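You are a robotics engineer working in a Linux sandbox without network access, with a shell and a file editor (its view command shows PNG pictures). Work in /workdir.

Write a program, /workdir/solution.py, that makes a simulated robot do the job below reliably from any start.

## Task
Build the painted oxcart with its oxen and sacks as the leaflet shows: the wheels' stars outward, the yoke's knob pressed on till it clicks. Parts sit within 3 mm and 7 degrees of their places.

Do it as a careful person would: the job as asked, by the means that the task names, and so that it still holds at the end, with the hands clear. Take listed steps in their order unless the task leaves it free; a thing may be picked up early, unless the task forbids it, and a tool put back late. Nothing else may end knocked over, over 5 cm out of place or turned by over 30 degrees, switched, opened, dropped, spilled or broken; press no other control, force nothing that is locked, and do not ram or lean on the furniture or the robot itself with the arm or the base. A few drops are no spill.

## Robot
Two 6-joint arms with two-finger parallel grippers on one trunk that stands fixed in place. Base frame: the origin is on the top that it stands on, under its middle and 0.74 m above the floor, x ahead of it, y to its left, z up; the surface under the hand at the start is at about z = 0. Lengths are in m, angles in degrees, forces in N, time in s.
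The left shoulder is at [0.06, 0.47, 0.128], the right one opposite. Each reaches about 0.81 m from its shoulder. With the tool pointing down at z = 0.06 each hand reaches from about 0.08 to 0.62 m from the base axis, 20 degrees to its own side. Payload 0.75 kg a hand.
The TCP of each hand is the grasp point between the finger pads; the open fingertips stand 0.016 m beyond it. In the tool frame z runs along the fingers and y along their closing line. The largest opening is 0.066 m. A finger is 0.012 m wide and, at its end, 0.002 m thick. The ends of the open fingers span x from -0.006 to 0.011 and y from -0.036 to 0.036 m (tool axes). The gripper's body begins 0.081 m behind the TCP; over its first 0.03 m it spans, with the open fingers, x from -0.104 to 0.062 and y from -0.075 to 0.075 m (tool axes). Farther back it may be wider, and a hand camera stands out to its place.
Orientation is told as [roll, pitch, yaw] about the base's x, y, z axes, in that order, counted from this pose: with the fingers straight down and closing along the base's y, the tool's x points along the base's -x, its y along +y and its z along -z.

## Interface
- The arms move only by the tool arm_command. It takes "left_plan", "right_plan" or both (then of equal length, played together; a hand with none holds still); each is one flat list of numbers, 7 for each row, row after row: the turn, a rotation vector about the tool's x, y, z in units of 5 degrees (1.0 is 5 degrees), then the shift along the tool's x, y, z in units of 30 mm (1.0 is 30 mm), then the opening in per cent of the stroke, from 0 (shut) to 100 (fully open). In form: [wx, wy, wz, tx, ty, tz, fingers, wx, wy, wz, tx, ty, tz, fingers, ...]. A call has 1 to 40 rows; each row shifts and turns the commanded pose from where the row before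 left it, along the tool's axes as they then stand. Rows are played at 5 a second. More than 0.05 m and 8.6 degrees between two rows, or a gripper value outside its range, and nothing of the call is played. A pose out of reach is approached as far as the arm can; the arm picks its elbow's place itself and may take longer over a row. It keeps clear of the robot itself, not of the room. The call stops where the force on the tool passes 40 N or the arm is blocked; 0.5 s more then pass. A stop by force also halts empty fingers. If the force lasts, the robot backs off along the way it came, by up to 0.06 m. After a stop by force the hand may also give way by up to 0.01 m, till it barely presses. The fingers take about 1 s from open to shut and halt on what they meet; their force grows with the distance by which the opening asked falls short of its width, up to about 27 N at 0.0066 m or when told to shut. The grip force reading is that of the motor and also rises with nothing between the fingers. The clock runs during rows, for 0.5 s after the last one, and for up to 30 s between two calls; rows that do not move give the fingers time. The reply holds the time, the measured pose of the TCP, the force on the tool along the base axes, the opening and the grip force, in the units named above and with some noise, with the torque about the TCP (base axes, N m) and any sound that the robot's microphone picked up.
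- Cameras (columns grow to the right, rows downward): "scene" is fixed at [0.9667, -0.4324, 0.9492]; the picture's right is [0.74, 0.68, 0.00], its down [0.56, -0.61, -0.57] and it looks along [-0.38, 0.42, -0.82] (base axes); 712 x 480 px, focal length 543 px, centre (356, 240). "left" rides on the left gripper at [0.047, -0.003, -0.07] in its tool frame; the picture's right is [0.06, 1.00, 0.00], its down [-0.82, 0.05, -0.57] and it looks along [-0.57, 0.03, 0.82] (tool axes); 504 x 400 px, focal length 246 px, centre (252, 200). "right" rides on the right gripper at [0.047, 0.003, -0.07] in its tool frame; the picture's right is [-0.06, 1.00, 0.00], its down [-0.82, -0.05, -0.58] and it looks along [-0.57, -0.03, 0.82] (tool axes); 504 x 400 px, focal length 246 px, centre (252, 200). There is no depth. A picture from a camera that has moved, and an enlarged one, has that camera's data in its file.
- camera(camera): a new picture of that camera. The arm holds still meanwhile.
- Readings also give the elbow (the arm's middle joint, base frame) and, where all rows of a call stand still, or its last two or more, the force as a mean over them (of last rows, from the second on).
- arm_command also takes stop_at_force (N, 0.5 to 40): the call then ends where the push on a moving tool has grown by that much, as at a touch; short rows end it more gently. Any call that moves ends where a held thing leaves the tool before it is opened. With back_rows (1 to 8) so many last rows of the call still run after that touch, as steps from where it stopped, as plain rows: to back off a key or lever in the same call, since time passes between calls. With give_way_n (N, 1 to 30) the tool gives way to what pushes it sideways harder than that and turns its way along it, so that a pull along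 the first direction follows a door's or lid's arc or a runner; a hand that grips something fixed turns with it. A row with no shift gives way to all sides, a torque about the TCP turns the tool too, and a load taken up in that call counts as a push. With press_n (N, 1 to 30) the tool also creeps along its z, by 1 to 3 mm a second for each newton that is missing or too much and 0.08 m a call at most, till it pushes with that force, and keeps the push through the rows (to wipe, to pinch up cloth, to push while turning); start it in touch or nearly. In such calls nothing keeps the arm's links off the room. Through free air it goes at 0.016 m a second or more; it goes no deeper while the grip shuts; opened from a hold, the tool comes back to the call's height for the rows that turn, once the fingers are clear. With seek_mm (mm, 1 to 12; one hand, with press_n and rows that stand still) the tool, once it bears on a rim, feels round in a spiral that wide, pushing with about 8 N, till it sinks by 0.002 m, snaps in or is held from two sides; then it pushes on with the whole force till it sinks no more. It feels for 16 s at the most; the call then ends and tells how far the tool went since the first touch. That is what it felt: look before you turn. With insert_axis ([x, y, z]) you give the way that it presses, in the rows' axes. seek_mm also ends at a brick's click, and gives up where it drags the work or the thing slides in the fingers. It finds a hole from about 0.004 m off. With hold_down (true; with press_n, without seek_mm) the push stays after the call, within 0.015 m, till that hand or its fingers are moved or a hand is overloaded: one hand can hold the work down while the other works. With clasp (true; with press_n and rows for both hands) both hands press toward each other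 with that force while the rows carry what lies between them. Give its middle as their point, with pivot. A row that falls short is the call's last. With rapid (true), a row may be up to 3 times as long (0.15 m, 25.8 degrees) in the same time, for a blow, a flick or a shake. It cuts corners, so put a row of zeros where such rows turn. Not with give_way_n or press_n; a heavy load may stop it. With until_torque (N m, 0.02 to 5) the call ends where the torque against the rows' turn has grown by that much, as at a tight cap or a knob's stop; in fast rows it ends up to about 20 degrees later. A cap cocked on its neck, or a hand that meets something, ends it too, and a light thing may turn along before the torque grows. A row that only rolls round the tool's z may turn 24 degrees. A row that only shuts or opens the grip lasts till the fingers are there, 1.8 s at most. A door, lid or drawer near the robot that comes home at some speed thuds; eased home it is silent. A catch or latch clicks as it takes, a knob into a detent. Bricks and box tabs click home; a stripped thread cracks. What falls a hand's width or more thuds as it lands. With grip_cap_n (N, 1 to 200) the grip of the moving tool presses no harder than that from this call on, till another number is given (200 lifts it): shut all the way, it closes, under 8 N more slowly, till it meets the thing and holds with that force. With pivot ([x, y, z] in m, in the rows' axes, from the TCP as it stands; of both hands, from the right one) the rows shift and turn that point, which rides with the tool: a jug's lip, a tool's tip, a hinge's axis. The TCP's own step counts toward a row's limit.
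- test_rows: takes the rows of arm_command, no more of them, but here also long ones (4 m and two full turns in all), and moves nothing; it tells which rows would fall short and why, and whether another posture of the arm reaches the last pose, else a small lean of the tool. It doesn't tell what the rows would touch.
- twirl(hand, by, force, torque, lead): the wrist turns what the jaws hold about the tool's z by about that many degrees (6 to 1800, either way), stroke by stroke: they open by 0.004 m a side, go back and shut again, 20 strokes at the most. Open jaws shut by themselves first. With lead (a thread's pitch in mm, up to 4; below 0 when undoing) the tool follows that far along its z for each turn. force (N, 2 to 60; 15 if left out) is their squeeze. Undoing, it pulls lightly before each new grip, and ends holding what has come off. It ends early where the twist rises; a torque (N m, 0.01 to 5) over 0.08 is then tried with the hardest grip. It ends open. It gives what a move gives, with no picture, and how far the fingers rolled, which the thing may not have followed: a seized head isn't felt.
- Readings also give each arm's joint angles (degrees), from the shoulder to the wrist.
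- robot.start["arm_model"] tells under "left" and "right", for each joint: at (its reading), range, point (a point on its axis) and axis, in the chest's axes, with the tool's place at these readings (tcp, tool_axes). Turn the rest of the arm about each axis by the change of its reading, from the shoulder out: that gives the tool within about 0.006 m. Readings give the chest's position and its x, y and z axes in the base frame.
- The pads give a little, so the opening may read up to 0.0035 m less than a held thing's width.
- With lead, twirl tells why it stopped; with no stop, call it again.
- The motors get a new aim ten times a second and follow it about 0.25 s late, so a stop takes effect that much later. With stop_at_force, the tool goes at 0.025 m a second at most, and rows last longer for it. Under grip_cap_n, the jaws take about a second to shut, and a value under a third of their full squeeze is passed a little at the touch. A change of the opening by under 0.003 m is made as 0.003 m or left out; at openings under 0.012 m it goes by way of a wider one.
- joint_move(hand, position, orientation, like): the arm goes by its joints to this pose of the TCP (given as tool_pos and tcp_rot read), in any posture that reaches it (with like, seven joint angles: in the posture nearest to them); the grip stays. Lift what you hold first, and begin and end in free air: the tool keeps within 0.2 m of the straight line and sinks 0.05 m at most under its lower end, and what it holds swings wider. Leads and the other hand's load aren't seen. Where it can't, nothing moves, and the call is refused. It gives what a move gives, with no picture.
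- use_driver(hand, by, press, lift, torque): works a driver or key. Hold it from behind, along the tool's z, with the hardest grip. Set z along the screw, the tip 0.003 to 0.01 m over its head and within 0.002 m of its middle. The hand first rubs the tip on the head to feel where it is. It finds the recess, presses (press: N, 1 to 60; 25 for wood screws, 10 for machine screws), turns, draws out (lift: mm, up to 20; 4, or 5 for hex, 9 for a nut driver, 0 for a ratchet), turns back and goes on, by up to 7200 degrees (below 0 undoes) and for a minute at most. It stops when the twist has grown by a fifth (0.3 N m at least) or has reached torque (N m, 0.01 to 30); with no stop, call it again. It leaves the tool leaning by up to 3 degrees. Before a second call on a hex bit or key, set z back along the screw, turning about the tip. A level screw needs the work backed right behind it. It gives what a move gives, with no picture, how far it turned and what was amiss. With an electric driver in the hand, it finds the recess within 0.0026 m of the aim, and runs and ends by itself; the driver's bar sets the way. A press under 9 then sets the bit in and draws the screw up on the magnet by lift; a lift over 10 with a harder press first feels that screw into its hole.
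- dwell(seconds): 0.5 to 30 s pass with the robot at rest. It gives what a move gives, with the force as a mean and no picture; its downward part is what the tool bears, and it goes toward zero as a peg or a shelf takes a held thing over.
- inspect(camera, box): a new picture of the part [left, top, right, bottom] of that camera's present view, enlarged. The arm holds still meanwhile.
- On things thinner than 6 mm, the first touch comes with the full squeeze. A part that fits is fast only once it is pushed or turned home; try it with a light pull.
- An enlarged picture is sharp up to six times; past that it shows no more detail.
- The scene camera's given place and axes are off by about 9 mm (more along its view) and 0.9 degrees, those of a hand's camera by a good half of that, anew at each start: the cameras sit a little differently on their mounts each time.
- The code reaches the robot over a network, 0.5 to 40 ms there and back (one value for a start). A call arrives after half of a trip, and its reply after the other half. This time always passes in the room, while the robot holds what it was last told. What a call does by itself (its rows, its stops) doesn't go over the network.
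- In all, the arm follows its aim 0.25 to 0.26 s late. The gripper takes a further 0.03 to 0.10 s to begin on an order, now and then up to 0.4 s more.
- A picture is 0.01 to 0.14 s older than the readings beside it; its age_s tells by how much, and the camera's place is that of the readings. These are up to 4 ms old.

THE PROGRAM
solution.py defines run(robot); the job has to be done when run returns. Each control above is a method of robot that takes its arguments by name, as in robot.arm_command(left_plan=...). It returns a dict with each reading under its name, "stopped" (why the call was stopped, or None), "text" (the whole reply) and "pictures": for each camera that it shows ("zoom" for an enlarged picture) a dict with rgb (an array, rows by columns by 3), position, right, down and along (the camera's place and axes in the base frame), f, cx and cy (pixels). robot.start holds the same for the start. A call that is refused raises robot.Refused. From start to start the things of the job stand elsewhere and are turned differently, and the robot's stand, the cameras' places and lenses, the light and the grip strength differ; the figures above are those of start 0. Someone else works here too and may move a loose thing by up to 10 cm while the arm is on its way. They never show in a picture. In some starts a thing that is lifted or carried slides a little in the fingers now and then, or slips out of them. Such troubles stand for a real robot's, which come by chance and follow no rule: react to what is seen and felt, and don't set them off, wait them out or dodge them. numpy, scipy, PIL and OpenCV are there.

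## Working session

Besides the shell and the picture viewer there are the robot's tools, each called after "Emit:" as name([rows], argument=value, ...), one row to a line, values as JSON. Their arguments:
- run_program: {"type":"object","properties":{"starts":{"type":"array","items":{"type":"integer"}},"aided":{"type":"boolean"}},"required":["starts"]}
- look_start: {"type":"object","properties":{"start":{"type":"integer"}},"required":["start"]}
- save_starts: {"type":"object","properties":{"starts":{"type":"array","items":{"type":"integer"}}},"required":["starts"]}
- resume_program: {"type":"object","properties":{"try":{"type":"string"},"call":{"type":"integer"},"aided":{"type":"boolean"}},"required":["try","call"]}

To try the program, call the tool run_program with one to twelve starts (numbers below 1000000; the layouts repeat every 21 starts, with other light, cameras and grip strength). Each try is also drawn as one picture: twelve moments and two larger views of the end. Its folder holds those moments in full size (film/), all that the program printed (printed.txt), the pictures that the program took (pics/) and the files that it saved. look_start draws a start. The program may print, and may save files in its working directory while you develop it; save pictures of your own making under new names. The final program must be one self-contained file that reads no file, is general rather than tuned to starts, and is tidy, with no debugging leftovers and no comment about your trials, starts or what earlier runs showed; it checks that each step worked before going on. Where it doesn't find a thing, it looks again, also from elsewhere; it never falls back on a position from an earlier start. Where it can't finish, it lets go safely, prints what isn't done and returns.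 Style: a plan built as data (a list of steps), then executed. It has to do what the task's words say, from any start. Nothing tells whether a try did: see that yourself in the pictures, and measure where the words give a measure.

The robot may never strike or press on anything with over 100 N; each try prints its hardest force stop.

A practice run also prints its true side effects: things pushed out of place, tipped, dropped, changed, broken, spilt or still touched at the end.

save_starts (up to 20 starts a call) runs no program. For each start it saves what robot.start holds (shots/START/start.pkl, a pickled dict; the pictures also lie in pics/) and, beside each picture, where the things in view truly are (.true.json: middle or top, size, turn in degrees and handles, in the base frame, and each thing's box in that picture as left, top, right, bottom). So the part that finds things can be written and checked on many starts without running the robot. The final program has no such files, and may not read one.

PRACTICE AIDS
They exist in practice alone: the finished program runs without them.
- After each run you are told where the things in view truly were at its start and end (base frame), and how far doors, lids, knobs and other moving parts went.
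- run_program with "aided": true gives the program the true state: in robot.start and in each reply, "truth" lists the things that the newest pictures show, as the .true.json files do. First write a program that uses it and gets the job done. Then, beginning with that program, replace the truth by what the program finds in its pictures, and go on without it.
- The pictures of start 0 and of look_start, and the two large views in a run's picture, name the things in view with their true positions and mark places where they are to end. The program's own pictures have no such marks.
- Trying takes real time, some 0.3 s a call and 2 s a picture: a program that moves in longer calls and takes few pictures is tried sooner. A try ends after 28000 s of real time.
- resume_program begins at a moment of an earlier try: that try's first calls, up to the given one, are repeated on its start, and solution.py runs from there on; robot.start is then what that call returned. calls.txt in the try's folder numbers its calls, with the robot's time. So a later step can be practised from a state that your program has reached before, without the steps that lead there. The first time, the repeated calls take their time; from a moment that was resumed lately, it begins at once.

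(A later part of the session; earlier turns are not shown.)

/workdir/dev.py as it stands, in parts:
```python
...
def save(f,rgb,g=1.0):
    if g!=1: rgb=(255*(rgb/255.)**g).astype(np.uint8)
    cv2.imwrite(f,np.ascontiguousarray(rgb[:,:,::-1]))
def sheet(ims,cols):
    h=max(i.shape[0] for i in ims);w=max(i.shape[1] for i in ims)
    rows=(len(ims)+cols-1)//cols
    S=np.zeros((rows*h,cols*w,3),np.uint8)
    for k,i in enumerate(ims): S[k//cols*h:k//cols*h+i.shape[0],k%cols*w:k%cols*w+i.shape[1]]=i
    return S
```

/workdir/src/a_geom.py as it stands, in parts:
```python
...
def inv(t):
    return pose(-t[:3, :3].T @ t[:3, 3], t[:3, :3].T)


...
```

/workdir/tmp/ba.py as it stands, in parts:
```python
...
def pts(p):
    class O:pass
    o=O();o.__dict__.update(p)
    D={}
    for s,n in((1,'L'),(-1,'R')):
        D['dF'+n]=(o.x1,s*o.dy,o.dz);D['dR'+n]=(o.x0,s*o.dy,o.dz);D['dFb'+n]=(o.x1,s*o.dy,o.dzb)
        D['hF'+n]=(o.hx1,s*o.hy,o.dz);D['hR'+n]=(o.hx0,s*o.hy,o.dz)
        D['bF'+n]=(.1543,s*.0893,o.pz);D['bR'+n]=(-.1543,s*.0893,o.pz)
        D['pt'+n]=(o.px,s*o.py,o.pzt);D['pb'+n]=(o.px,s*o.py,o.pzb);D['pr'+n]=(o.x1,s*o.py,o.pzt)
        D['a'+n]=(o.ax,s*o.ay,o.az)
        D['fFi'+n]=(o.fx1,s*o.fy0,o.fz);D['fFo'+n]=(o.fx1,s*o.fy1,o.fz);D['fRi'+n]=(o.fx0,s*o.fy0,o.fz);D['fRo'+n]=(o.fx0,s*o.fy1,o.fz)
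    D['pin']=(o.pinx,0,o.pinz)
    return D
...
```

Emit:
run_program(starts=[1,9], aided=true)

```text
start 1: the program ran to its end; ended at 85 s after 135 calls; force stops 0; side effects: none; picture: runs/005_start1/film.png
truly, at the start (base frame, m): oxcart bed middle [0.512, -0.006, 0.056], turned 88.0 degrees; oxcart wheel middle [0.417, -0.414, 0.061], turned -92.0 degrees; linchpin middle [0.434, -0.284, 0.025], turned 4.0 degrees; grooved stake middle [0.523, -0.353, 0.045], turned 89.0 degrees; grooved stake middle [0.524, -0.293, 0.045], turned 89.0 degrees; cart side middle [0.418, -0.341, 0.034], turned 179.0 degrees; cart gate middle [0.38, -0.24, 0.04], turned 89.0 degrees; toy coffee sack middle [0.456, -0.217, 0.044], turned -159.0 degrees; white ox middle [0.597, -0.219, 0.05], turned -57.0 degrees; oxcart wheel middle [0.422, 0.402, 0.061], turned -87.0 degrees; linchpin middle [0.485, 0.446, 0.015], turned -55.0 degrees; grooved stake middle [0.53, 0.342, 0.045], turned 92.0 degrees; grooved stake middle [0.532, 0.282, 0.045], turned 92.0 degrees; cart side middle [0.425, 0.328, 0.034], turned -178.0 degrees; cart gate middle [0.389, 0.227, 0.04], turned 92.0 degrees; toy coffee sack middle [0.476, 0.266, 0.044], turned 65.0 degrees
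truly, at the end (base frame, m): oxcart bed middle [0.512, -0.006, 0.056], turned 88.0 degrees; oxcart wheel middle [0.417, -0.414, 0.061], turned -92.0 degrees; linchpin middle [0.434, -0.284, 0.025], turned 4.0 degrees; grooved stake middle [0.523, -0.353, 0.045], turned 89.0 degrees; grooved stake middle [0.524, -0.293, 0.045], turned 89.0 degrees; cart side middle [0.418, -0.341, 0.034], turned 179.0 degrees; cart gate middle [0.38, -0.24, 0.04], turned 89.0 degrees; toy coffee sack middle [0.456, -0.217, 0.044], turned -159.0 degrees; white ox middle [0.597, -0.219, 0.05], turned -57.0 degrees; oxcart wheel middle [0.422, 0.402, 0.061], turned -87.0 degrees; linchpin middle [0.485, 0.446, 0.015], turned -55.0 degrees; grooved stake middle [0.53, 0.342, 0.045], turned 92.0 degrees; grooved stake middle [0.532, 0.282, 0.045], turned 92.0 degrees; cart side middle [0.425, 0.328, 0.034], turned -178.0 degrees; cart gate middle [0.389, 0.227, 0.04], turned 92.0 degrees; toy coffee sack middle [0.476, 0.266, 0.044], turned 65.0 degrees
0.476, 0.266, 0.044], 'size': [0.047, 0.047, 0.068], 'yaw': 65.0, 'tilt': 0, 'foot_top_z': [0.01, 0.078]}]
100 78.5 0.066 0.1
60 79.7 0.0399 0.2
30 80.7 0.0201 0.0
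10 81.7 0.006 0.1
0 82.7 0.0 18.9
[{'name': 'oxcart bed', 'centre': [0.512, -0.006, 0.056], 'size': [0.18, 0.31, 0.111], 'yaw': 88.0, 'tilt': 0, 'foot_top_z': [0.0, 0.111]}, {'name': 'oxcart wheel', 'centre': [0.417, -0.414, 0.061], 'size': [0.102, 0.102, 0.017], 'yaw': -92.0, 'tilt': 90, 'foot_top_z': [0.01, 0.112]}, {'name': 'linchpin', 'centre': [0.434, -0.284, 0.025], 'size': [0.012, 0.012, 0.03], 'yaw': 4.0, 'tilt': 0, 'foot_top_z': [0.01, 0.04]}, {'name': 'grooved stake', 'centre': [0.523, -0.353, 0.045], 'size': [0.016, 0.016, 0.065], 'yaw': 89.0, 'tilt': 0, 'foot_top_z': [0.012, 0.077]}, {'name': 'grooved stake', 'centre': [0.524, -0.293, 0.045], 'size': [0.016, 0.016, 0.065], 'yaw': 89.0, 'tilt': 0, 'foot_top_z': [0.012, 0.077]}, {'name': 'cart side', 'centre': [0.418, -0.341, 0.034], 'size': [0.107, 0.005, 0.047], 'yaw': 179.0, 'tilt': 0, 'foot_top_z': [0.01, 0.057]}, {'name': 'cart gate', 'centre': [0.38, -0.24, 0.04], 'size': [0.071, 0.005, 0.06], 'yaw': 89.0, 'tilt': 0, 'foot_top_z': [0.01, 0.07]}, {'name': 'toy coffee sack', 'centre': [0.456, -0.217, 0.044], 'size': [0.047, 0.047, 0.068], 'yaw': -159.0, 'tilt': 0, 'foot_top_z': [0.01, 0.078]}, {'name': 'white ox', 'centre': [0.597, -0.219, 0.05], 'size': [0.046, 0.124, 0.081], 'yaw': -57.0, 'tilt': 0, 'foot_top_z': [0.01, 0.091]}, {'name': 'oxcart wheel', 'centre': [0.422, 0.402, 0.061], 'size': [0.102, 0.102, 0.017], 'yaw': -87.0, 'tilt': 90, 'foot_top_z': [0.01, 0.112]}, {'name': 'linchpin', 'centre': [0.485, 0.446, 0.015], 'size': [0.012, 0.012, 0.03], 'yaw': -55.0, 'tilt': 0, 'foot_top_z': [0.0, 0.03]}, {'name': 'grooved stake', 'centre': [0.53, 0.342, 0.045], 'size': [0.016, 0.016, 0.065], 'yaw': 92.0, 'tilt': 0, 'foot_top_z': [0.012, 0.077]}, {'name': 'grooved stake', 'centre': [0.532, 0.282, 0.045],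 'size': [0.016, 0.016, 0.065], 'yaw': 92.0, 'tilt': 0, 'foot_top_z': [0.012, 0.077]}, {'name': 'cart side', 'centre': [0.425, 0.328, 0.034], 'size': [0.107, 0.005, 0.047], 'yaw': -178.0, 'tilt': 0, 'foot_top_z': [0.01, 0.057]}, {'name': 'cart gate', 'centre': [0.389, 0.227, 0.04], 'size': [0.071, 0.005, 0.06], 'yaw': 92.0, 'tilt': 0, 'foot_top_z': [0.01, 0.07]}, {'name': 'toy coffee sack', 'centre': [0.476, 0.266, 0.044], 'size': [0.047, 0.047, 0.068], 'yaw': 65.0, 'tilt': 0, 'foot_top_z': [0.01, 0.078]}]
wall 1798955891.1895869

start 9: the program ran to its end; ended at 84 s after 135 calls; force stops 0; side effects: none; picture: runs/005_start9/film.png
truly, at the start (base frame, m): oxcart bed middle [0.532, -0.032, 0.056], turned 88.0 degrees; oxcart wheel middle [0.437, -0.399, 0.061], turned -95.0 degrees; linchpin middle [0.385, -0.358, 0.025], turned 88.0 degrees; grooved stake middle [0.547, -0.344, 0.045], turned 85.0 degrees; grooved stake middle [0.552, -0.284, 0.045], turned 85.0 degrees; cart side middle [0.443, -0.326, 0.034], turned 175.0 degrees; cart gate middle [0.411, -0.223, 0.04], turned 85.0 degrees; toy coffee sack middle [0.475, -0.246, 0.044], turned 118.0 degrees; white ox middle [0.655, -0.268, 0.05], turned -17.0 degrees; oxcart wheel middle [0.465, 0.409, 0.061], turned -88.0 degrees; linchpin middle [0.636, 0.408, 0.025], turned 84.0 degrees; grooved stake middle [0.57, 0.345, 0.045], turned 90.0 degrees; grooved stake middle [0.57, 0.285, 0.045], turned 90.0 degrees; cart side middle [0.465, 0.335, 0.034], turned -180.0 degrees; cart gate middle [0.425, 0.235, 0.04], turned 90.0 degrees; toy coffee sack middle [0.499, 0.209, 0.044], turned 128.0 degrees
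truly, at the end (base frame, m): oxcart bed middle [0.532, -0.032, 0.056], turned 88.0 degrees; oxcart wheel middle [0.437, -0.399, 0.061], turned -95.0 degrees; grooved stake middle [0.547, -0.344, 0.045], turned 85.0 degrees; grooved stake middle [0.552, -0.284, 0.045], turned 85.0 degrees; cart side middle [0.443, -0.326, 0.034], turned 175.0 degrees; cart gate middle [0.411, -0.223, 0.04], turned 85.0 degrees; toy coffee sack middle [0.475, -0.246, 0.044], turned 118.0 degrees; white ox middle [0.655, -0.268, 0.05], turned -17.0 degrees; oxcart wheel middle [0.465, 0.409, 0.061], turned -88.0 degrees; linchpin middle [0.636, 0.408, 0.025], turned 84.0 degrees; grooved stake middle [0.57, 0.345, 0.045], turned 90.0 degrees; grooved stake middle [0.57, 0.285, 0.045], turned 90.0 degrees; cart side middle [0.465, 0.335, 0.034], turned -180.0 degrees; cart gate middle [0.425, 0.235, 0.04], turned 90.0 degrees; toy coffee sack middle [0.499, 0.209, 0.044], turned 128.0 degrees; black ox middle [0.642, 0.188, 0.05], turned 126.0 degrees
9, 0.209, 0.044], 'size': [0.047, 0.047, 0.068], 'yaw': 128.0, 'tilt': 0, 'foot_top_z': [0.01, 0.078]}]
100 78.0 0.0659 0.0
60 79.2 0.0397 0.0
30 80.3 0.0197 0.2
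10 81.3 0.0076 0.1
0 82.3 0.0 24.8
[{'name': 'oxcart bed', 'centre': [0.532, -0.032, 0.056], 'size': [0.18, 0.31, 0.111], 'yaw': 88.0, 'tilt': 0, 'foot_top_z': [0.0, 0.111]}, {'name': 'oxcart wheel', 'centre': [0.437, -0.399, 0.061], 'size': [0.102, 0.102, 0.017], 'yaw': -95.0, 'tilt': 90, 'foot_top_z': [0.01, 0.112]}, {'name': 'grooved stake', 'centre': [0.547, -0.344, 0.045], 'size': [0.016, 0.016, 0.065], 'yaw': 85.0, 'tilt': 0, 'foot_top_z': [0.012, 0.077]}, {'name': 'grooved stake', 'centre': [0.552, -0.284, 0.045], 'size': [0.016, 0.016, 0.065], 'yaw': 85.0, 'tilt': 0, 'foot_top_z': [0.012, 0.077]}, {'name': 'cart side', 'centre': [0.443, -0.326, 0.034], 'size': [0.107, 0.005, 0.047], 'yaw': 175.0, 'tilt': 0, 'foot_top_z': [0.01, 0.057]}, {'name': 'cart gate', 'centre': [0.411, -0.223, 0.04], 'size': [0.071, 0.005, 0.06], 'yaw': 85.0, 'tilt': 0, 'foot_top_z': [0.01, 0.07]}, {'name': 'toy coffee sack', 'centre': [0.475, -0.246, 0.044], 'size': [0.047, 0.047, 0.068], 'yaw': 118.0, 'tilt': 0, 'foot_top_z': [0.01, 0.078]}, {'name': 'white ox', 'centre': [0.655, -0.268, 0.05], 'size': [0.046, 0.124, 0.081], 'yaw': -17.0, 'tilt': 0, 'foot_top_z': [0.01, 0.091]}, {'name': 'oxcart wheel', 'centre': [0.465, 0.409, 0.061], 'size': [0.102, 0.102, 0.017], 'yaw': -88.0, 'tilt': 90, 'foot_top_z': [0.01, 0.112]}, {'name': 'linchpin', 'centre': [0.636, 0.408, 0.025], 'size': [0.012, 0.012, 0.03], 'yaw': 84.0, 'tilt': 0, 'foot_top_z': [0.01, 0.04]}, {'name': 'grooved stake', 'centre': [0.57, 0.345, 0.045], 'size': [0.016, 0.016, 0.065], 'yaw': 90.0, 'tilt': 0, 'foot_top_z': [0.012, 0.077]}, {'name': 'grooved stake', 'centre': [0.57, 0.285, 0.045], 'size': [0.016, 0.016, 0.065], 'yaw': 90.0, 'tilt': 0, 'foot_top_z': [0.012, 0.077]}, {'name': 'cart side', 'centre': [0.465, 0.335, 0.034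], 'size': [0.107, 0.005, 0.047], 'yaw': -180.0, 'tilt': 0, 'foot_top_z': [0.01, 0.057]}, {'name': 'cart gate', 'centre': [0.425, 0.235, 0.04], 'size': [0.071, 0.005, 0.06], 'yaw': 90.0, 'tilt': 0, 'foot_top_z': [0.01, 0.07]}, {'name': 'toy coffee sack', 'centre': [0.499, 0.209, 0.044], 'size': [0.047, 0.047, 0.068], 'yaw': 128.0, 'tilt': 0, 'foot_top_z': [0.01, 0.078]}, {'name': 'black ox', 'centre': [0.642, 0.188, 0.05], 'size': [0.046, 0.124, 0.081], 'yaw': 126.0, 'tilt': 0, 'foot_top_z': [0.01, 0.091]}]
wall 1798955892.15064
```

```bash
cd /workdir && cut -c1-900 runs/005_start1/printed.txt; grep wall runs/005_start9/printed.txt
```

```text
wall 1798955805.0248811
dict_keys(['stopped', 'text', 't', 'left_tool_pos', 'left_tcp_rot', 'left_wrist_force', 'left_torque', 'left_width', 'left_grip_force', 'left_joint angles', 'left_elbow', 'right_tool_pos', 'right_tcp_rot', 'right_wrist_force', 'right_torque', 'right_width', 'right_grip_force', 'right_joint angles', 'right_elbow', "left joints allow a turn about the tool's z of", 'chest position', 'chest axes', 'truth', 'pictures']) dict_keys([]) 3.3781447410583496
arr 4.9 [-0.35 -0.35 -0.   -1.7   0.1   8.9 ] [-0.17 -0.56 -0.73  0.14  0.87 -0.2 ] [0.6, -2.0, 5.2] 3.38
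zero 5.6 [-0.42 -0.42 -0.   -1.4  -0.2   8.7 ] [-0.17 -0.56 -0.73  0.04  0.77 -0.1 ] [0.7, -1.1, 4.5] 4.76
zero 6.4 [-0.42 -0.42 -0.   -1.4  -0.2   8.7 ] [-0.17 -0.56 -0.73  0.04  0.77 -0.1 ] [0.3, -0.7, 5.2] 5.43
zero 7.1 [-0.42 -0.42 -0.   -1.4  -0.2   8.7 ] [-0.17 -0.56 -0.73  0.04  0.77 -0.1 ] [0.2, -1.6, 5.4] 5.94
dwell 10.6 [-0.42 -0.42 -0.   -1.4  -0.2   8.6 ] [-0.17 -0.56 -0.73  0.04  0.77 -0.1 ] [1.3, -0.9, 5.1] 8.18
[1. 0. 0.]1 11.3 [-0.21 -0.21 -0.   -0.6   0.2   6.6 ] [-0.16 -0.41 -0.5   0.08  0.69 -0.  ] [-5.3, 4.4, 0.3] 8.71
[1. 0. 0.]2 12.1 [-0.14 -0.14 -0.1   0.    0.7   6.2 ] [-0.15 -0.56 -0.26  0.01  0.61 -0.  ] [-5.3, 4.1, -0.8] 9.44
[1. 0. 0.]3 12.8 [-0.  -0.  -0.1  0.4  0.5  3.7] [-0.24 -0.41 -0.03  0.04  0.53 -0.1 ] [-7.9, 7.6, -3.7] 10.41
[1. 0. 0.]4 13.5 [ 0.07  0.07 -0.1   1.7   0.6   2.1 ] [-0.14 -0.37  0.1   0.08  0.45 -0.1 ] [-11.3, 11.1, -6.0] 10.99
[1. 0. 0.]5 14.3 [ 0.07  0.07 -0.1   1.7   0.5   2.1 ] [-0.23 -0.52  0.34  0.11  0.36 -0.19] [-12.9, 12.3, -6.6] 11.92
[1. 0. 0.]6 15.0 [ 0.14  0.   -0.07  3.4   0.5   1.8 ] [-0.22 -0.47  0.28  0.04  0.28 -0.09] [-12.3, 10.2, -6.3] 12.49
[1. 0. 0.]8 15.8 [ 0.07 -0.07 -0.07  5.6   1.1   2.1 ] [-0.09 -0.48  0.36  0.11  0.21  0.02] [-11.1, 12.6, -7.2] 13.39
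[1. 0. 0.]10 16.6 [-0.  -0.  -0.1  7.6  1.   2.1] [-0.17 -0.49  0.44  0.08  0.14 -0.07] [-12.1, 12.1, -7.2] 14.23
[1. 0. 0.]9 17.3 [-0.  -0.  -0.1  7.7  1.   2.1] [-0.08 -0.33  0.2   0.04  0.23  0.02] [-10.4, 11.4, -6.1] 15.16
[1. 0. 0.]8 18.0 [-0.  -0.  -0.1  7.7  1.   2.1] [ 0.01 -0.18 -0.04  0.01  0.31  0.12] [-4.6, 4.7, -1.6] 15.65
[1. 0. 0.]7 18.8 [-0.  -0.  -0.1  7.7  1.   2.1] [ 0.09 -0.02 -0.28 -0.02  0.4   0.21] [-4.2, 4.5, -2.6] 16.5
[1. 0. 0.]6 19.5 [-0.  -0.  -0.1  7.4  0.8  2.1] [ 0.18  0.13 -0.52 -0.06  0.48  0.31] [1.2, -0.6, 0.7] 16.99
[1. 0. 0.]5 20.3 [-0.  -0.  -0.1  6.8  0.4  1.8] [ 0.17  0.28 -0.76 -0.09  0.56  0.41] [5.2, -5.5, 4.8] 17.85
[1. 0. 0.]4 21.0 [ 0.14  0.14 -0.1   5.7   0.    0.3 ] [ 0.16  0.43 -0.8  -0.12  0.55  0.4 ] [5.9, -6.8, 5.8] 18.32
[1. 0. 0.]2 21.8 [ 0.35  0.35 -0.1   3.9  -0.4  -3.1 ] [ 0.15  0.74 -0.66 -0.19  0.51  0.3 ] [9.0, -7.4, 4.6] 19.19
[1. 0. 0.]0 22.5 [ 0.5   0.49 -0.1   2.2  -0.7  -4.6 ] [ 0.13  1.04 -0.83 -0.16  0.57  0.4 ] [9.7, -9.6, 4.9] 20.14
[0. 1. 0.]1 23.3 [ 0.64  0.64 -0.1   1.8  -0.4  -6.6 ] [ 0.05  1.2  -0.78 -0.13  0.56  0.21] [10.3, -10.4, 5.6] 20.98
[0. 1. 0.]2 24.0 [ 0.78  0.78 -0.1   1.2   0.   -9.1 ] [-0.04  1.36 -0.53 -0.1   0.45  0.12] [11.0, -11.5, 5.4] 21.51
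[0. 1. 0.]3 24.8 [  0.92   0.92  -0.1    0.5    0.6  -10.9 ] [-0.12  1.52 -0.48 -0.07  0.44  0.03] [11.1, -12.9, 4.4] 22.42
[0. 1. 0.]4 25.5 [  0.99   0.99  -0.1    0.4    0.8  -12.1 ] [-0.21  1.68 -0.62 -0.04  0.42 -0.06] [12.3, -13.3, 4.2] 22.93
[0. 1. 0.]5 26.3 [  1.13   0.99  -0.07   1.     2.3  -13.2 ] [-0.09  1.85 -0.57 -0.01  0.41  0.05] [12.0, -14.6, 4.4] 23.84
[0. 1. 0.]6 27.0 [  1.13   0.99  -0.07   0.5    3.5  -12.7 ] [-0.18  1.61 -0.41  0.03  0.29 -0.03] [12.1, -14.4, 4.9] 24.37
[0. 1. 0.]8 27.7 [  1.13   0.99  -0.07   0.8    4.9  -13.  ] [-0.15  1.72 -0.4   0.09  0.26 -0.11] [11.1, -13.6, 3.6] 25.46
[0. 1. 0.]10 28.5 [  1.13   0.99  -0.07   1.3    7.5  -12.2 ] [-0.12  1.74 -0.58  0.05  0.43  0.  ] [11.5, -14.1, 4.0] 26.41
[0. 1. 0.]9 29.3 [  1.13   0.99  -0.07   1.3    7.5  -12.3 ] [-0.03  1.58 -0.34  0.02  0.35  0.09] [6.0, -7.1, 0.3] 27.34
[0. 1. 0.]8 30.0 [  1.13   0.99  -0.07   1.3    7.5  -12.2 ] [ 0.05  1.42 -0.1  -0.01  0.26  0.19] [1.5, -0.7, -3.7] 27.93
[0. 1. 0.]7 30.8 [  1.13   0.99  -0.07   1.3    7.5  -12.2 ] [ 0.14  1.26  0.14 -0.04  0.18  0.28] [1.0, 0.2, -5.3] 28.87
[0. 1. 0.]6 31.5 [  1.13   0.99  -0.07   1.2    7.5  -12.1 ] [ 0.22  1.11  0.39 -0.07  0.09  0.37] [-3.5, 4.3, -7.2] 29.45
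[0. 1. 0.]5 32.2 [  1.13   0.99  -0.07   1.1    7.2  -11.6 ] [ 0.31  0.95  0.53 -0.11  0.11  0.45] [-3.3, 5.0, -6.6] 30.45
[0. 1. 0.]4 33.0 [ 0.78  0.78 -0.1   0.8   5.4  -8.9 ] [ 0.19  0.78  0.28 -0.14  0.12  0.34] [-5.6, 6.5, -6.8] 31.11
[0. 1. 0.]2 33.7 [ 0.64  0.64 -0.1   0.1   3.7  -6.6 ] [ 0.16  0.46  0.37 -0.2   0.15  0.42] [-5.2, 7.4, -7.3] 31.96
[0. 1. 0.]0 34.5 [ 0.42  0.42 -0.1  -0.4   1.8  -2.7 ] [ 0.13  0.14  0.27 -0.16  0.27  0.3 ] [-7.6, 10.7, -6.6] 32.82
[0. 0. 1.]1 35.2 [ 0.28  0.28 -0.1   0.    1.1   0.1 ] [ 0.13  0.14 -0.04 -0.15  0.38  0.29] [-9.3, 11.9, -8.1] 33.64
[0. 0. 1.]2 36.0 [ 0.28  0.28 -0.1  -0.1   1.3   0.1 ] [ 0.13  0.13  0.06 -0.15  0.29  0.29] [-5.6, 7.5, -5.4] 34.13
[0. 0. 1.]3 36.7 [ 0.28  0.28 -0.1  -0.1   1.2   0.6 ] [ 0.13  0.13  0.25 -0.15  0.19  0.29] [-8.5, 10.5, -7.2] 35.02
[0. 0. 1.]4 37.4 [ 0.21  0.21 -0.1   0.1   1.2   2.7 ] [ 0.13  0.13  0.05 -0.15  0.3   0.28] [-8.1, 9.7, -6.5] 35.56
[0. 0. 1.]5 38.2 [ 0.28  0.28 -0.1   0.    1.3   2.7 ] [ 0.13  0.12  0.15 -0.15  0.21  0.28] [-7.5, 9.3, -6.0] 36.68
[0. 0. 1.]6 38.9 [ 0.35  0.35 -0.1  -0.3   1.6   2.5 ] [ 0.13  0.12  0.34 -0.15  0.11  0.28] [-7.7, 9.3, -6.1] 37.22
[0. 0. 1.]8 39.8 [ 0.28  0.28 -0.1  -0.2   1.4   5.6 ] [ 0.13  0.11  0.24 -0.15  0.13  0.27] [-7.6, 9.8, -6.9] 38.22
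[0. 0. 1.]10 40.5 [ 0.42  0.42 -0.1  -0.5   1.7   5.5 ] [ 0.13  0.09  0.65 -0.14 -0.16  0.26] [-7.9, 10.3, -7.1] 39.09
[0. 0. 1.]9 41.3 [ 0.42  0.42 -0.1  -0.5   1.8   5.5 ] [ 0.13  0.1   0.44 -0.15  0.03  0.27] [-7.2, 9.9, -6.8] 39.92
[0. 0. 1.]8 42.0 [ 0.42  0.42 -0.1  -0.5   1.7   5.5 ] [ 0.13  0.11  0.24 -0.15  0.23  0.27] [-6.6, 8.4, -5.9] 40.41
[0. 0. 1.]7 42.8 [ 0.42  0.42 -0.1  -0.5   1.7   5.5 ] [ 0.13  0.11  0.04 -0.15  0.42  0.27] [-4.6, 6.1, -3.3] 41.25
[0. 0. 1.]6 43.5 [ 0.28  0.28 -0.1  -0.1   1.3   5.7 ] [ 0.13  0.12 -0.16 -0.15  0.51  0.28] [-1.4, 3.4, -0.1] 41.86
[0. 0. 1.]5 44.2 [ 0.14  0.14 -0.1   0.3   0.9   5.9 ] [ 0.13  0.12 -0.35 -0.15  0.51  0.28] [2.0, -1.9, 2.7] 42.67
[0. 0. 1.]4 45.0 [ 0.07  0.07 -0.1   0.6   0.6   6.1 ] [ 0.13  0.13 -0.55 -0.15  0.6   0.28] [0.4, 0.0, 1.6] 43.15
[0. 0. 1.]2 45.7 [-0.21 -0.07 -0.13  1.3  -0.1   6.3 ] [ 0.13  0.13 -0.94 -0.15  0.69  0.29] [5.0, -3.5, 4.6] 43.97
[0. 0. 1.]0 46.5 [-0.28 -0.15 -0.13  1.5  -0.3   5.  ] [ 0.13  0.14 -1.03 -0.16  0.67  0.3 ] [5.5, -3.8, 5.2] 44.81
pose 47.4 [-0.49 -0.36 -0.13  0.8   0.3   8.2 ] [ 0.13 -0.5  -0.66 -0.21  0.64  0.33] [2.6, -3.2, 6.0] 45.78
['oxcart bed', 'oxcart wheel', 'linchpin', 'grooved stake', 'grooved stake', 'cart side', 'cart gate', 'toy coffee sack', 'white ox', 'oxcart wheel', 'linchpin', 'grooved stake', 'grooved stake', 'cart side', 'cart gate', 'toy coffee sack']
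pose 48.6 [  1.17   0.95   0.03   3.     0.2  -11.3 ] [ 0.22  1.62 -0.67 -0.25  0.66  0.52] [10.2, -10.8, -0.3] 47.32
['oxcart bed', 'oxcart wheel', 'linchpin', 'grooved stake', 'grooved stake', 'cart side', 'cart gate', 'toy coffee sack', 'white ox', 'oxcart wheel', 'linchpin', 'grooved stake', 'grooved stake', 'cart side', 'cart gate', 'toy coffee sack']
pose 50.4 [-0.42 -0.28  0.2  -1.3  -0.4   1.9 ] [-0.11 -0.67  0.81 -0.1  -0.54 -0.31] [-14.3, 16.3, -6.9] 49.48
['oxcart bed', 'oxcart wheel', 'linchpin', 'grooved stake', 'grooved stake', 'cart side', 'cart gate', 'toy coffee sack', 'white ox', 'oxcart wheel', 'linchpin', 'grooved stake', 'grooved stake', 'cart side', 'cart gate', 'toy coffee sack']
pose 52.6 [  1.13   1.     0.     0.9   -0.6  -14.5 ] [ 0.1   1.59 -0.16 -0.33 -0.02  0.26] [11.8, -17.6, 3.4] 51.76
['oxcart bed', 'oxcart wheel', 'linchpin', 'grooved stake', 'grooved stake', 'cart side', 'cart gate', 'toy coffee sack', 'white ox', 'oxcart wheel', 'linchpin', 'grooved stake', 'grooved stake', 'cart side', 'cart gate', 'toy coffee sack']
pose 55.8 [-0.2 -0.  -0.  -1.6  0.5  2.2] [-0.05 -0.45  0.32 -0.1   0.01 -0.  ] [-14.7, 10.8, -4.7] 54.91
['oxcart bed', 'oxcart wheel', 'linchpin', 'grooved stake', 'grooved stake', 'cart side', 'cart gate', 'toy coffee sack', 'white ox', 'oxcart wheel', 'linchpin', 'grooved stake', 'grooved stake', 'cart side', 'cart gate', 'toy coffee sack']
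pose 57.1 [  1.2    1.    -0.58   0.6   -1.3  -13.2 ] [-0.14  1.87 -0.98  0.71  0.7  -0.29] [12.9, -9.4, -0.4] 56.83
['oxcart bed', 'oxcart wheel', 'linchpin', 'grooved stake', 'grooved stake', 'cart side', 'cart gate', 'toy coffee sack', 'white ox', 'oxcart wheel', 'linchpin', 'grooved stake', 'grooved stake', 'cart side', 'cart gate', 'toy coffee sack']
pose 60.3 [-0.  -0.1 -0.3 -0.1  2.3  1.6] [ 0.07 -0.67  0.89  0.16 -0.43  0.12] [-6.2, 15.1, -2.4] 60.02
['oxcart bed', 'oxcart wheel', 'linchpin', 'grooved stake', 'grooved stake', 'cart side', 'cart gate', 'toy coffee sack', 'white ox', 'oxcart wheel', 'linchpin', 'grooved stake', 'grooved stake', 'cart side', 'cart gate', 'toy coffee sack']
pose 62.3 [ 0.58  0.69  0.13 -2.4   0.9  -8.3 ] [-0.14  0.38  0.65  0.36 -0.08 -0.45] [-8.2, 5.4, -3.7] 62.34
['oxcart bed', 'oxcart wheel', 'linchpin', 'grooved stake', 'grooved stake', 'cart side', 'cart gate', 'toy coffee sack', 'white ox', 'oxcart wheel', 'linchpin', 'grooved stake', 'grooved stake', 'cart side', 'cart gate', 'toy coffee sack']
pose 67.9 [  0.84   1.05   0.37   1.6    2.   -13.1 ] [ 0.24  0.99  0.34  0.07  0.05 -0.25] [-4.9, 5.9, -6.2] 67.56
['oxcart bed', 'oxcart wheel', 'linchpin', 'grooved stake', 'grooved stake', 'cart side', 'cart gate', 'toy coffee sack', 'white ox', 'oxcart wheel', 'linchpin', 'grooved stake', 'grooved stake', 'cart side', 'cart gate', 'toy coffee sack']
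pose 73.5 [  0.64   0.63  -0.7    4.2   -4.8  -10.7 ] [-0.1   1.88 -0.79 -0.   -0.19  0.6 ] [12.4, -14.0, 6.4] 72.31
['oxcart bed', 'oxcart wheel', 'linchpin', 'grooved stake', 'grooved stake', 'cart side', 'cart gate', 'toy coffee sack', 'white ox', 'oxcart wheel', 'linchpin', 'grooved stake', 'grooved stake', 'cart side', 'cart gate', 'toy coffee sack']
[{'name': 'oxcart bed', 'centre': [0.512, -0.006, 0.056], 'size': [0.18, 0.31, 0.111], 'yaw': 88.0, 'tilt': 0, 'foot_top_z': [0.0, 0.111]}, {'name': 'oxcart wheel', 'centre': [0.417, -0.414, 0.061], 'size': [0.102, 0.102, 0.017], 'yaw': -92.0, 'tilt': 90, 'foot_top_z': [0.01, 0.112]}, {'name': 'linchpin', 'centre': [0.434, -0.284, 0.025], 'size': [0.012, 0.012, 0.03], 'yaw': 4.0, 'tilt': 0, 'foot_top_z': [0.01, 0.04]}, {'name': 'grooved stake', 'centre': [0.523, -0.353, 0.045], 'size': [0.016, 0.016, 0.065], 'yaw': 89.0, 'tilt': 0, 'foot_top_z': [0.012, 0.077]}, {'name': 'grooved stake', 'centre': [0.524, -0.293, 0.045], 'size': [0.016, 0.016, 0.065], 'yaw': 89.0, 'tilt': 0, 'foot_top_z': [0.012, 0.077]}, {'name': 'cart side', 'centre': [0.418, -0.341, 0.034], 'size': [0.107, 0.005, 0.047], 'yaw': 179.0, 'tilt': 0, 'foot_top_z': [0.01, 0.057]}, {'name': 'cart gate', 'centre': [0.38, -0.2
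100 78.5 0.066 0.1
60 79.7 0.0399 0.2
30 80.7 0.0201 0.0
10 81.7 0.006 0.1
0 82.7 0.0 18.9
[{'name': 'oxcart bed', 'centre': [0.512, -0.006, 0.056], 'size': [0.18, 0.31, 0.111], 'yaw': 88.0, 'tilt': 0, 'foot_top_z': [0.0, 0.111]}, {'name': 'oxcart wheel', 'centre': [0.417, -0.414, 0.061], 'size': [0.102, 0.102, 0.017], 'yaw': -92.0, 'tilt': 90, 'foot_top_z': [0.01, 0.112]}, {'name': 'linchpin', 'centre': [0.434, -0.284, 0.025], 'size': [0.012, 0.012, 0.03], 'yaw': 4.0, 'tilt': 0, 'foot_top_z': [0.01, 0.04]}, {'name': 'grooved stake', 'centre': [0.523, -0.353, 0.045], 'size': [0.016, 0.016, 0.065], 'yaw': 89.0, 'tilt': 0, 'foot_top_z': [0.012, 0.077]}, {'name': 'grooved stake', 'centre': [0.524, -0.293, 0.045], 'size': [0.016, 0.016, 0.065], 'yaw': 89.0, 'tilt': 0, 'foot_top_z': [0.012, 0.077]}, {'name': 'cart side', 'centre': [0.418, -0.341, 0.034], 'size': [0.107, 0.005, 0.047], 'yaw': 179.0, 'tilt': 0, 'foot_top_z': [0.01, 0.057]}, {'name': 'cart gate', 'centre': [0.38, -0.2
wall 1798955891.1895869
wall 1798955803.7997246
wall 1798955892.15064
```

```bash
cd /workdir && python3 -c "
from dev import *
L=pickle.load(open('runs/005_start1/log.pkl','rb'))
P=[e for e in L if e[0]=='pic']
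print(len(P))
H=[e for e in P if e[1]=='left']
ims=[list(e[3]['pictures'].values())[0]['rgb'] for e in H]
save('tmp/a.png',sheet([ims[i] for i in (0,25,26,28,30,31,32,33,35)],3))
save('tmp/b.png',sheet([ims[i] for i in (36,38,40,41,42,43,44,45)],4))
print([e[3]['text'] for e in L if e[0]=='go'][3][-400:])
"
```

```text
63
force: [7.3, 1.5, 4.2]
right_mean force: [8.08, 1.59, 4.39]
right_torque: [-0.09, -0.2, -0.08]
right_width: 0.066
right_grip_force: 0.1
right_joint angles: [3.6, -21.2, 0.0, 101.6, 0.6, 99.7, 3.6]
right_elbow: [0.007, -0.473, 0.4292]
left joints allow a turn about the tool's z of: [170.0, -170.0]
chest position: [-0.0001, 0.0, 0.1281]
chest axes: [[1.0, 0.0, 0.0], [0.0, 1.0, 0.0], [0.0, 0.0, 1.0]]
```

View /workdir/tmp/a.png

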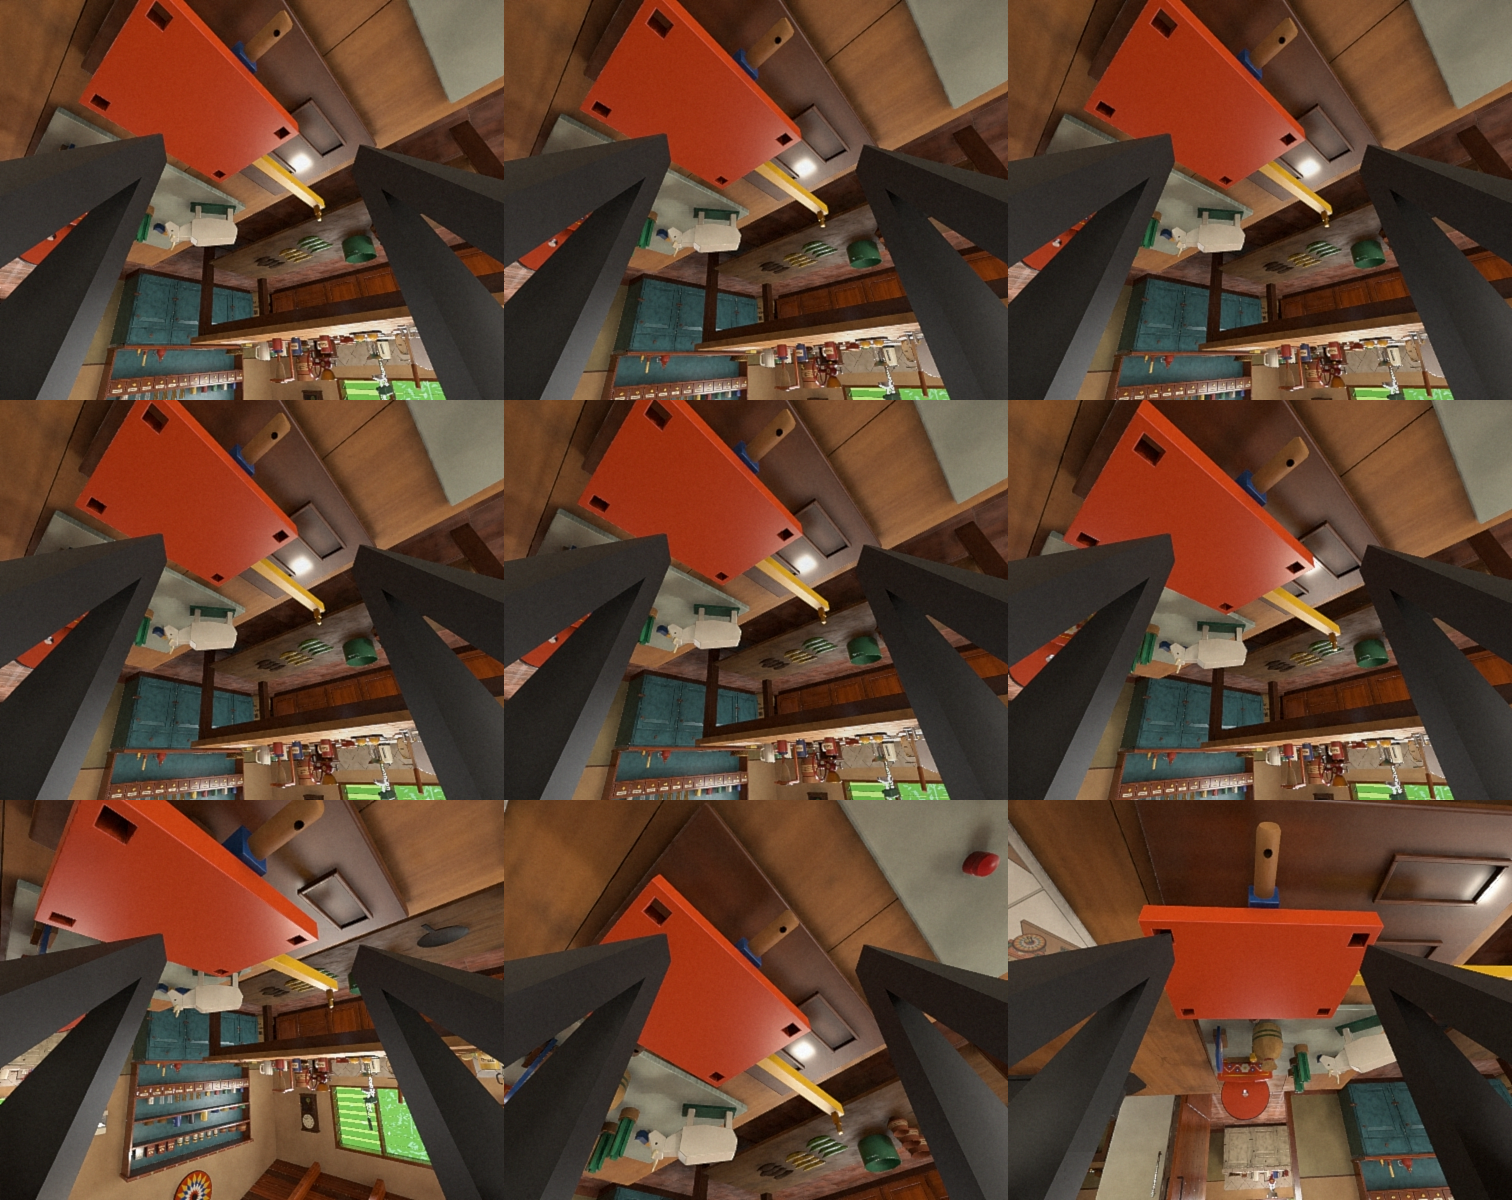

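View /workdir/tmp/b.png

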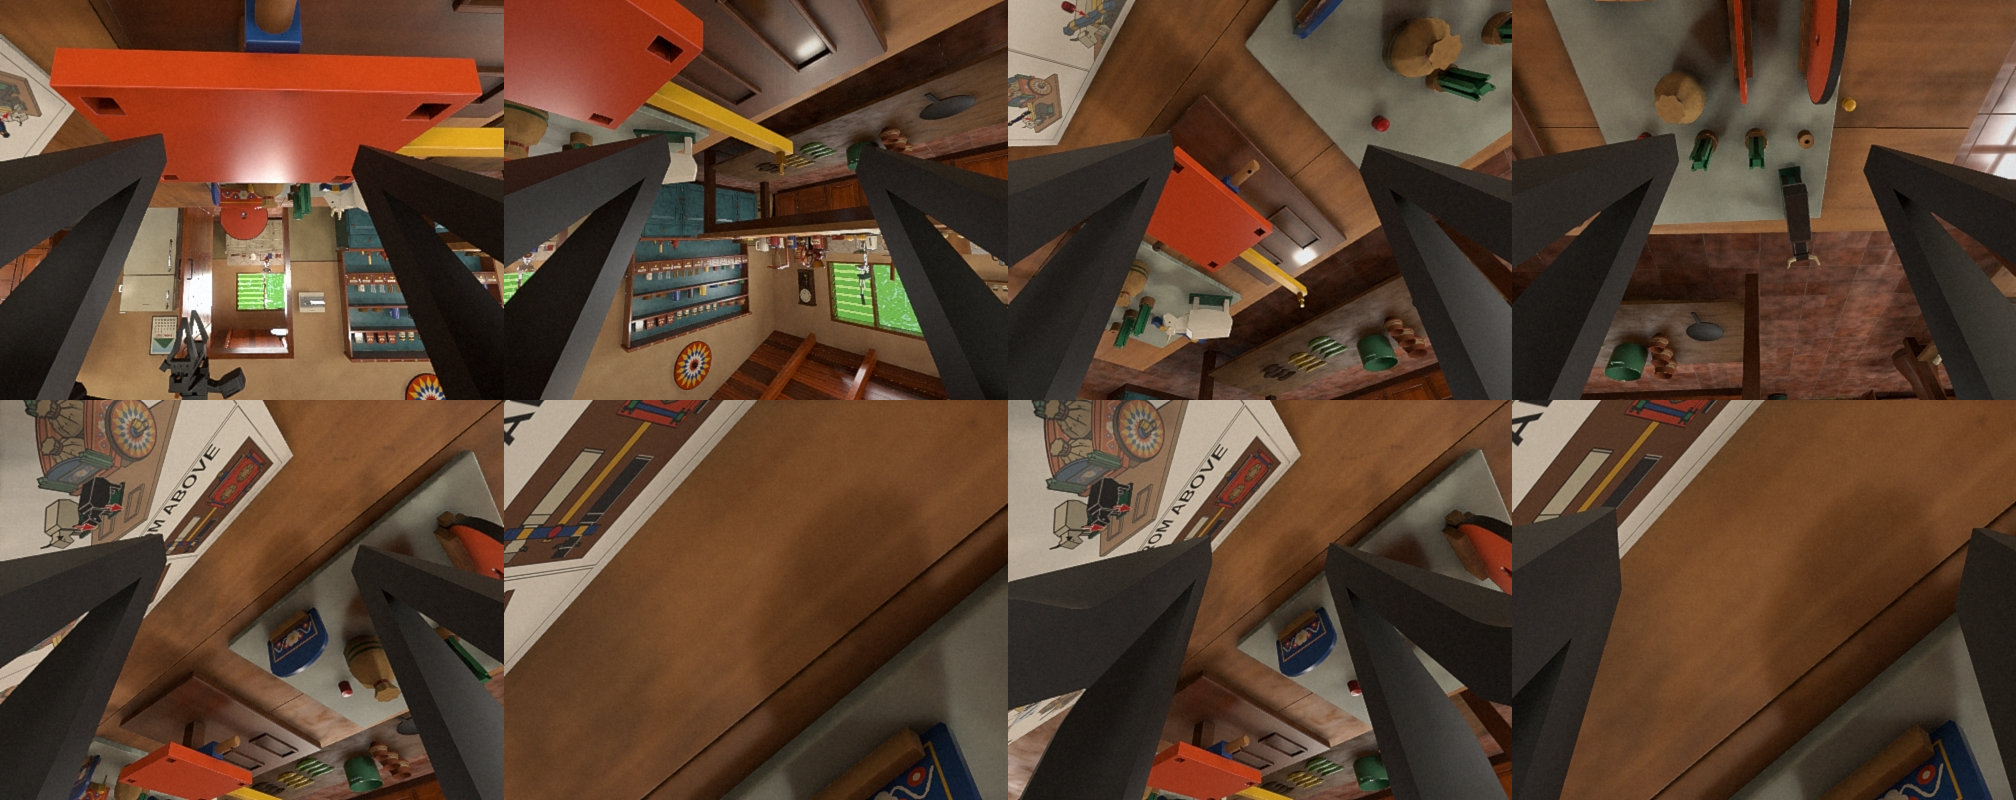

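```bash
cd /workdir && sed -i "s/D\['pin'\]=(o.pinx,0,o.pinz)/D['pin']=(o.pinx,0,0.111)/" tmp/ba.py && python3 tmp/ba.py && cat >> dev.py <<'E'
def ray(p,u):
    d=p['along']+(u[0]-p['cx'])/p['f']*p['right']+(u[1]-p['cy'])/p['f']*p['down']; return d
def back(p,u,T,axis,val):
    Ti=np.linalg.inv(T); o=Ti[:3,:3]@p['position']+Ti[:3,3]; d=Ti[:3,:3]@ray(p,u)
    return np.round((o+d*(val/1000-o[axis])/d[axis])*1000,1)
def fp(x,y,z,yaw):
    c,s=np.cos(np.radians(yaw)),np.sin(np.radians(yaw)); return np.array([[c,-s,0,x],[s,c,0,y],[0,0,1,z],[0,0,0,1]])
E
cat > tmp/m.py <<'E'
import sys; sys.path.insert(0,'/workdir')
from dev import *
np.set_printoptions(suppress=True)
p=pickle.load(open('tmp/st18.pkl','rb'))
off=np.array([540,1320])+.5
def B(name,T,axis,val,us): print(name,[back(p,np.array(u)+off,T,axis,val).tolist() for u in us])
tr=fp(0.385,-0.335,0,-4)
B('tray',tr,2,10,[(21,670),(842,1278),(1786,657),(948,277)])
B('gate',tr,0,-37.5,[(702,446),(686,295),(697,258),(735,222),(790,193),(840,186),(880,198),(899,222),(909,352)])
B('side',tr,1,-2.5,[(692,673),(677,524),(620,480),(550,438),(480,402),(430,382),(420,390),(440,527)])
B('side rack',tr,1,-8,[(626,660),(625,612),(450,523),(455,558)])
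B('gate rack',tr,0,-32,[(747,440),(745,402),(895,340),(897,376)])
B('wheel rack',tr,1,-82,[(340,781),(330,700),(187,612),(199,680)])
B('chock',tr,2,10,[(391,787),(425,769),(373,772)])
B('holder top',tr,2,30,[(567,827),(522,830),(611,823)]);B('holder bot',tr,2,10,[(574,921)])
B('cup',tr,2,10,[(803,808)]);B('cup top',tr,2,26,[(738,727),(863,718),(803,753)])
B('stake',tr,0,113,[(791,745),(846,722),(832,530),(777,560),(809,737),(795,550),(833,728),(822,518)])
ox=fp(0.582,-0.214,0.01,-63-90)
B('ox body',ox,1,15,[(1428,422),(1478,397),(1760,458),(1772,520),(1735,577),(1540,574),(1428,547)])
B('ox far',ox,1,-15,[(1500,347),(1768,403)])
B('ox neck',ox,1,9,[(1347,405),(1428,420),(1425,520),(1348,472)])
B('ox head',ox,1,10,[(1345,392),(1346,470),(1277,501),(1247,475),(1300,386)])
B('ox base top',ox,2,6,[(1401,652),(1755,686),(1771,620),(1433,589)]);B('ox base bot',ox,2,0,[(1401,671),(1752,705)])
B('ox legs',ox,1,13,[(1445,648),(1485,650),(1690,671),(1730,674)])
B('ox horn',ox,1,22,[(1284,373)]);B('ox horn',ox,1,-22,[(1330,294)]);B('ox horn',ox,1,18,[(1298,410)]);B('ox horn',ox,1,-18,[(1336,333)])
B('yoke top',np.eye(4),2,26,[(957,1094),(633,1248),(676,1282),(1201,917),(1243,943),(933,1092),(959,1079),(980,1096),(954,1110)])
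E
python3 tmp/m.py; grep -h -o '{"name": "\(ox yoke\|[a-z ]*knob\|black ox\)[^}]*}' shots/*/pics/*.true.json | cut -c1-170 | sort | uniq | head -20; grep -h -o '"name": "[^"]*"' shots/*/pics/*.true.json | sort | uniq -c
```

```text
1.1048032592513912
{'x0': -147.2, 'x1': -8.7, 'dy': 52.0, 'dz': 91.5, 'dzb': 77.5, 'hx0': -137.1, 'hx1': -19.6, 'hy': 41.1, 'pz': 15.4, 'px': 125.8, 'py': 5.6, 'pzt': 89.5, 'pzb': 78.1, 'pinx': 113.6, 'pinz': -1036.5, 'ax': -77.8, 'ay': 81.8, 'az': 74.1, 'fx0': 21.7, 'fx1': 116.2, 'fy0': 21.2, 'fy1': 59.0, 'fz': 19.5}
[[-0.0073  0.001  -0.0071 -0.006   0.0265  0.011 ]
 [ 0.0009 -0.0168 -0.0109 -0.0113 -0.0171  0.0143]
 [ 0.0024 -0.016   0.0074 -0.0052 -0.0071  0.0069]]
tray [[-62.4, -115.4, 10.0], [244.8, -114.2, 10.0], [241.2, 169.6, 10.0], [-67.7, 166.8, 10.0]]
gate [[-37.5, 58.8, 8.8], [-37.5, 58.4, 53.6], [-37.5, 62.8, 62.7], [-37.5, 75.4, 68.7], [-37.5, 93.2, 71.1], [-37.5, 109.4, 67.7], [-37.5, 122.2, 59.9], [-37.5, 128.0, 50.7], [-37.5, 128.2, 10.5]]
side [[42.2, -2.5, 1.0], [42.3, -2.5, 42.2], [19.9, -2.5, 45.6], [-9.0, -2.5, 46.3], [-39.5, -2.5, 45.2], [-62.5, -2.5, 42.7], [-68.0, -2.5, 38.4], [-67.1, -2.5, -1.3]]
side rack [[22.8, -8.0, -1.0], [24.7, -8.0, 13.3], [-51.9, -8.0, 8.1], [-51.7, -8.0, -2.1]]
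gate rack [[-32.0, 69.2, 8.5], [-32.0, 69.6, 19.7], [-32.0, 119.7, 19.4], [-32.0, 119.5, 8.3]]
wheel rack [[17.9, -82.0, -1.2], [18.9, -82.0, 21.1], [-44.9, -82.0, 18.0], [-44.6, -82.0, -0.8]]
chock [[44.2, -83.6, 10.0], [43.5, -74.6, 10.0], [36.0, -83.0, 10.0]]
holder top [[112.4, -81.3, 30.0], [106.3, -88.3, 30.0], [117.9, -74.3, 30.0]]
holder bot [[116.5, -84.8, 10.0]]
cup [[118.6, -27.0, 10.0]]
cup top [[102.4, -31.0, 26.0], [120.0, -10.1, 26.0], [121.4, -27.6, 26.0]]
stake [[113.0, -24.8, 23.0], [113.0, -9.8, 21.7], [113.0, -9.3, 71.1], [113.0, -24.1, 70.0], [113.0, -19.9, 22.7], [113.0, -19.3, 70.4], [113.0, -13.4, 21.9], [113.0, -11.6, 75.1]]
ox body [[20.0, 15.0, 64.1], [8.2, 15.0, 71.9], [-57.6, 15.0, 63.2], [-61.0, 15.0, 47.3], [-52.8, 15.0, 31.2], [-6.8, 15.0, 26.6], [20.1, 15.0, 30.7]]
ox far [[9.1, -15.0, 69.7], [-55.6, -15.0, 61.5]]
ox neck [[40.7, 9.0, 63.2], [21.3, 9.0, 61.3], [22.2, 9.0, 34.4], [40.8, 9.0, 45.3]]
ox head [[40.9, 10.0, 67.1], [41.0, 10.0, 46.3], [58.0, 10.0, 36.0], [65.2, 10.0, 42.3], [51.7, 10.0, 67.5]]
ox base top [[25.1, 22.7, 6.0], [-59.1, 20.8, 6.0], [-59.0, -8.9, 6.0], [23.9, -6.8, 6.0]]
ox base bot [[25.4, 21.6, 0.0], [-58.5, 19.7, 0.0]]
ox legs [[16.6, 13.0, 2.2], [6.8, 13.0, 2.9], [-42.7, 13.0, 3.2], [-52.2, 13.0, 3.6]]
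ox horn [[52.2, 22.0, 77.0]]
ox horn [[52.4, -22.0, 76.0]]
ox horn [[50.2, 18.0, 65.5]]
ox horn [[50.0, -18.0, 67.7]]
yoke top [[615.0, -430.3, 26.0], [600.6, -495.3, 26.0], [613.5, -496.2, 26.0], [613.3, -360.8, 26.0], [626.0, -361.9, 26.0], [611.0, -432.7, 26.0], [612.1, -427.0, 26.0], [618.9, -428.0, 26.0], [618.0, -433.8, 26.0]]
{"name": "black ox", "centre": [0.541, 0.263, 0.05], "size": [0.046, 0.124, 0.081], "yaw": 91.0, "tilt": 0, "foot_top_z": [0.01, 0.091], "box": [262, 163, 296, 267]}
{"name": "black ox", "centre": [0.541, 0.263, 0.05], "size": [0.046, 0.124, 0.081], "yaw": 91.0, "tilt": 0, "foot_top_z": [0.01, 0.091], "box": [357, 312, 421, 367]}
{"name": "black ox", "centre": [0.541, 0.263, 0.05], "size": [0.046, 0.124, 0.081], "yaw": 91.0, "tilt": 0, "foot_top_z": [0.01, 0.091], "box": [474, 233, 504, 283]}
{"name": "black ox", "centre": [0.641, 0.349, 0.05], "size": [0.046, 0.124, 0.081], "yaw": 89.0, "tilt": 0, "foot_top_z": [0.01, 0.091], "box": [0, 280, 46, 345]}
{"name": "black ox", "centre": [0.641, 0.349, 0.05], "size": [0.046, 0.124, 0.081], "yaw": 89.0, "tilt": 0, "foot_top_z": [0.01, 0.091], "box": [411, 177, 449, 204]}
{"name": "black ox", "centre": [0.641, 0.349, 0.05], "size": [0.046, 0.124, 0.081], "yaw": 89.0, "tilt": 0, "foot_top_z": [0.01, 0.091]}
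{"name": "ox yoke", "centre": [0.586, -0.416, 0.019], "size": [0.134, 0.019, 0.017], "yaw": 124.0, "tilt": 0, "foot_top_z": [0.01, 0.027], "box": [288, 375, 297, 434]}
{"name": "ox yoke", "centre": [0.586, -0.416, 0.019], "size": [0.134, 0.019, 0.017], "yaw": 124.0, "tilt": 0, "foot_top_z": [0.01, 0.027]}
      6 "name": "black ox"
    120 "name": "cart gate"
    120 "name": "cart side"
    240 "name": "grooved stake"
    111 "name": "linchpin"
      3 "name": "ox yoke"
     60 "name": "oxcart bed"
    120 "name": "oxcart wheel"
    120 "name": "toy coffee sack"
     60 "name": "white ox"
```

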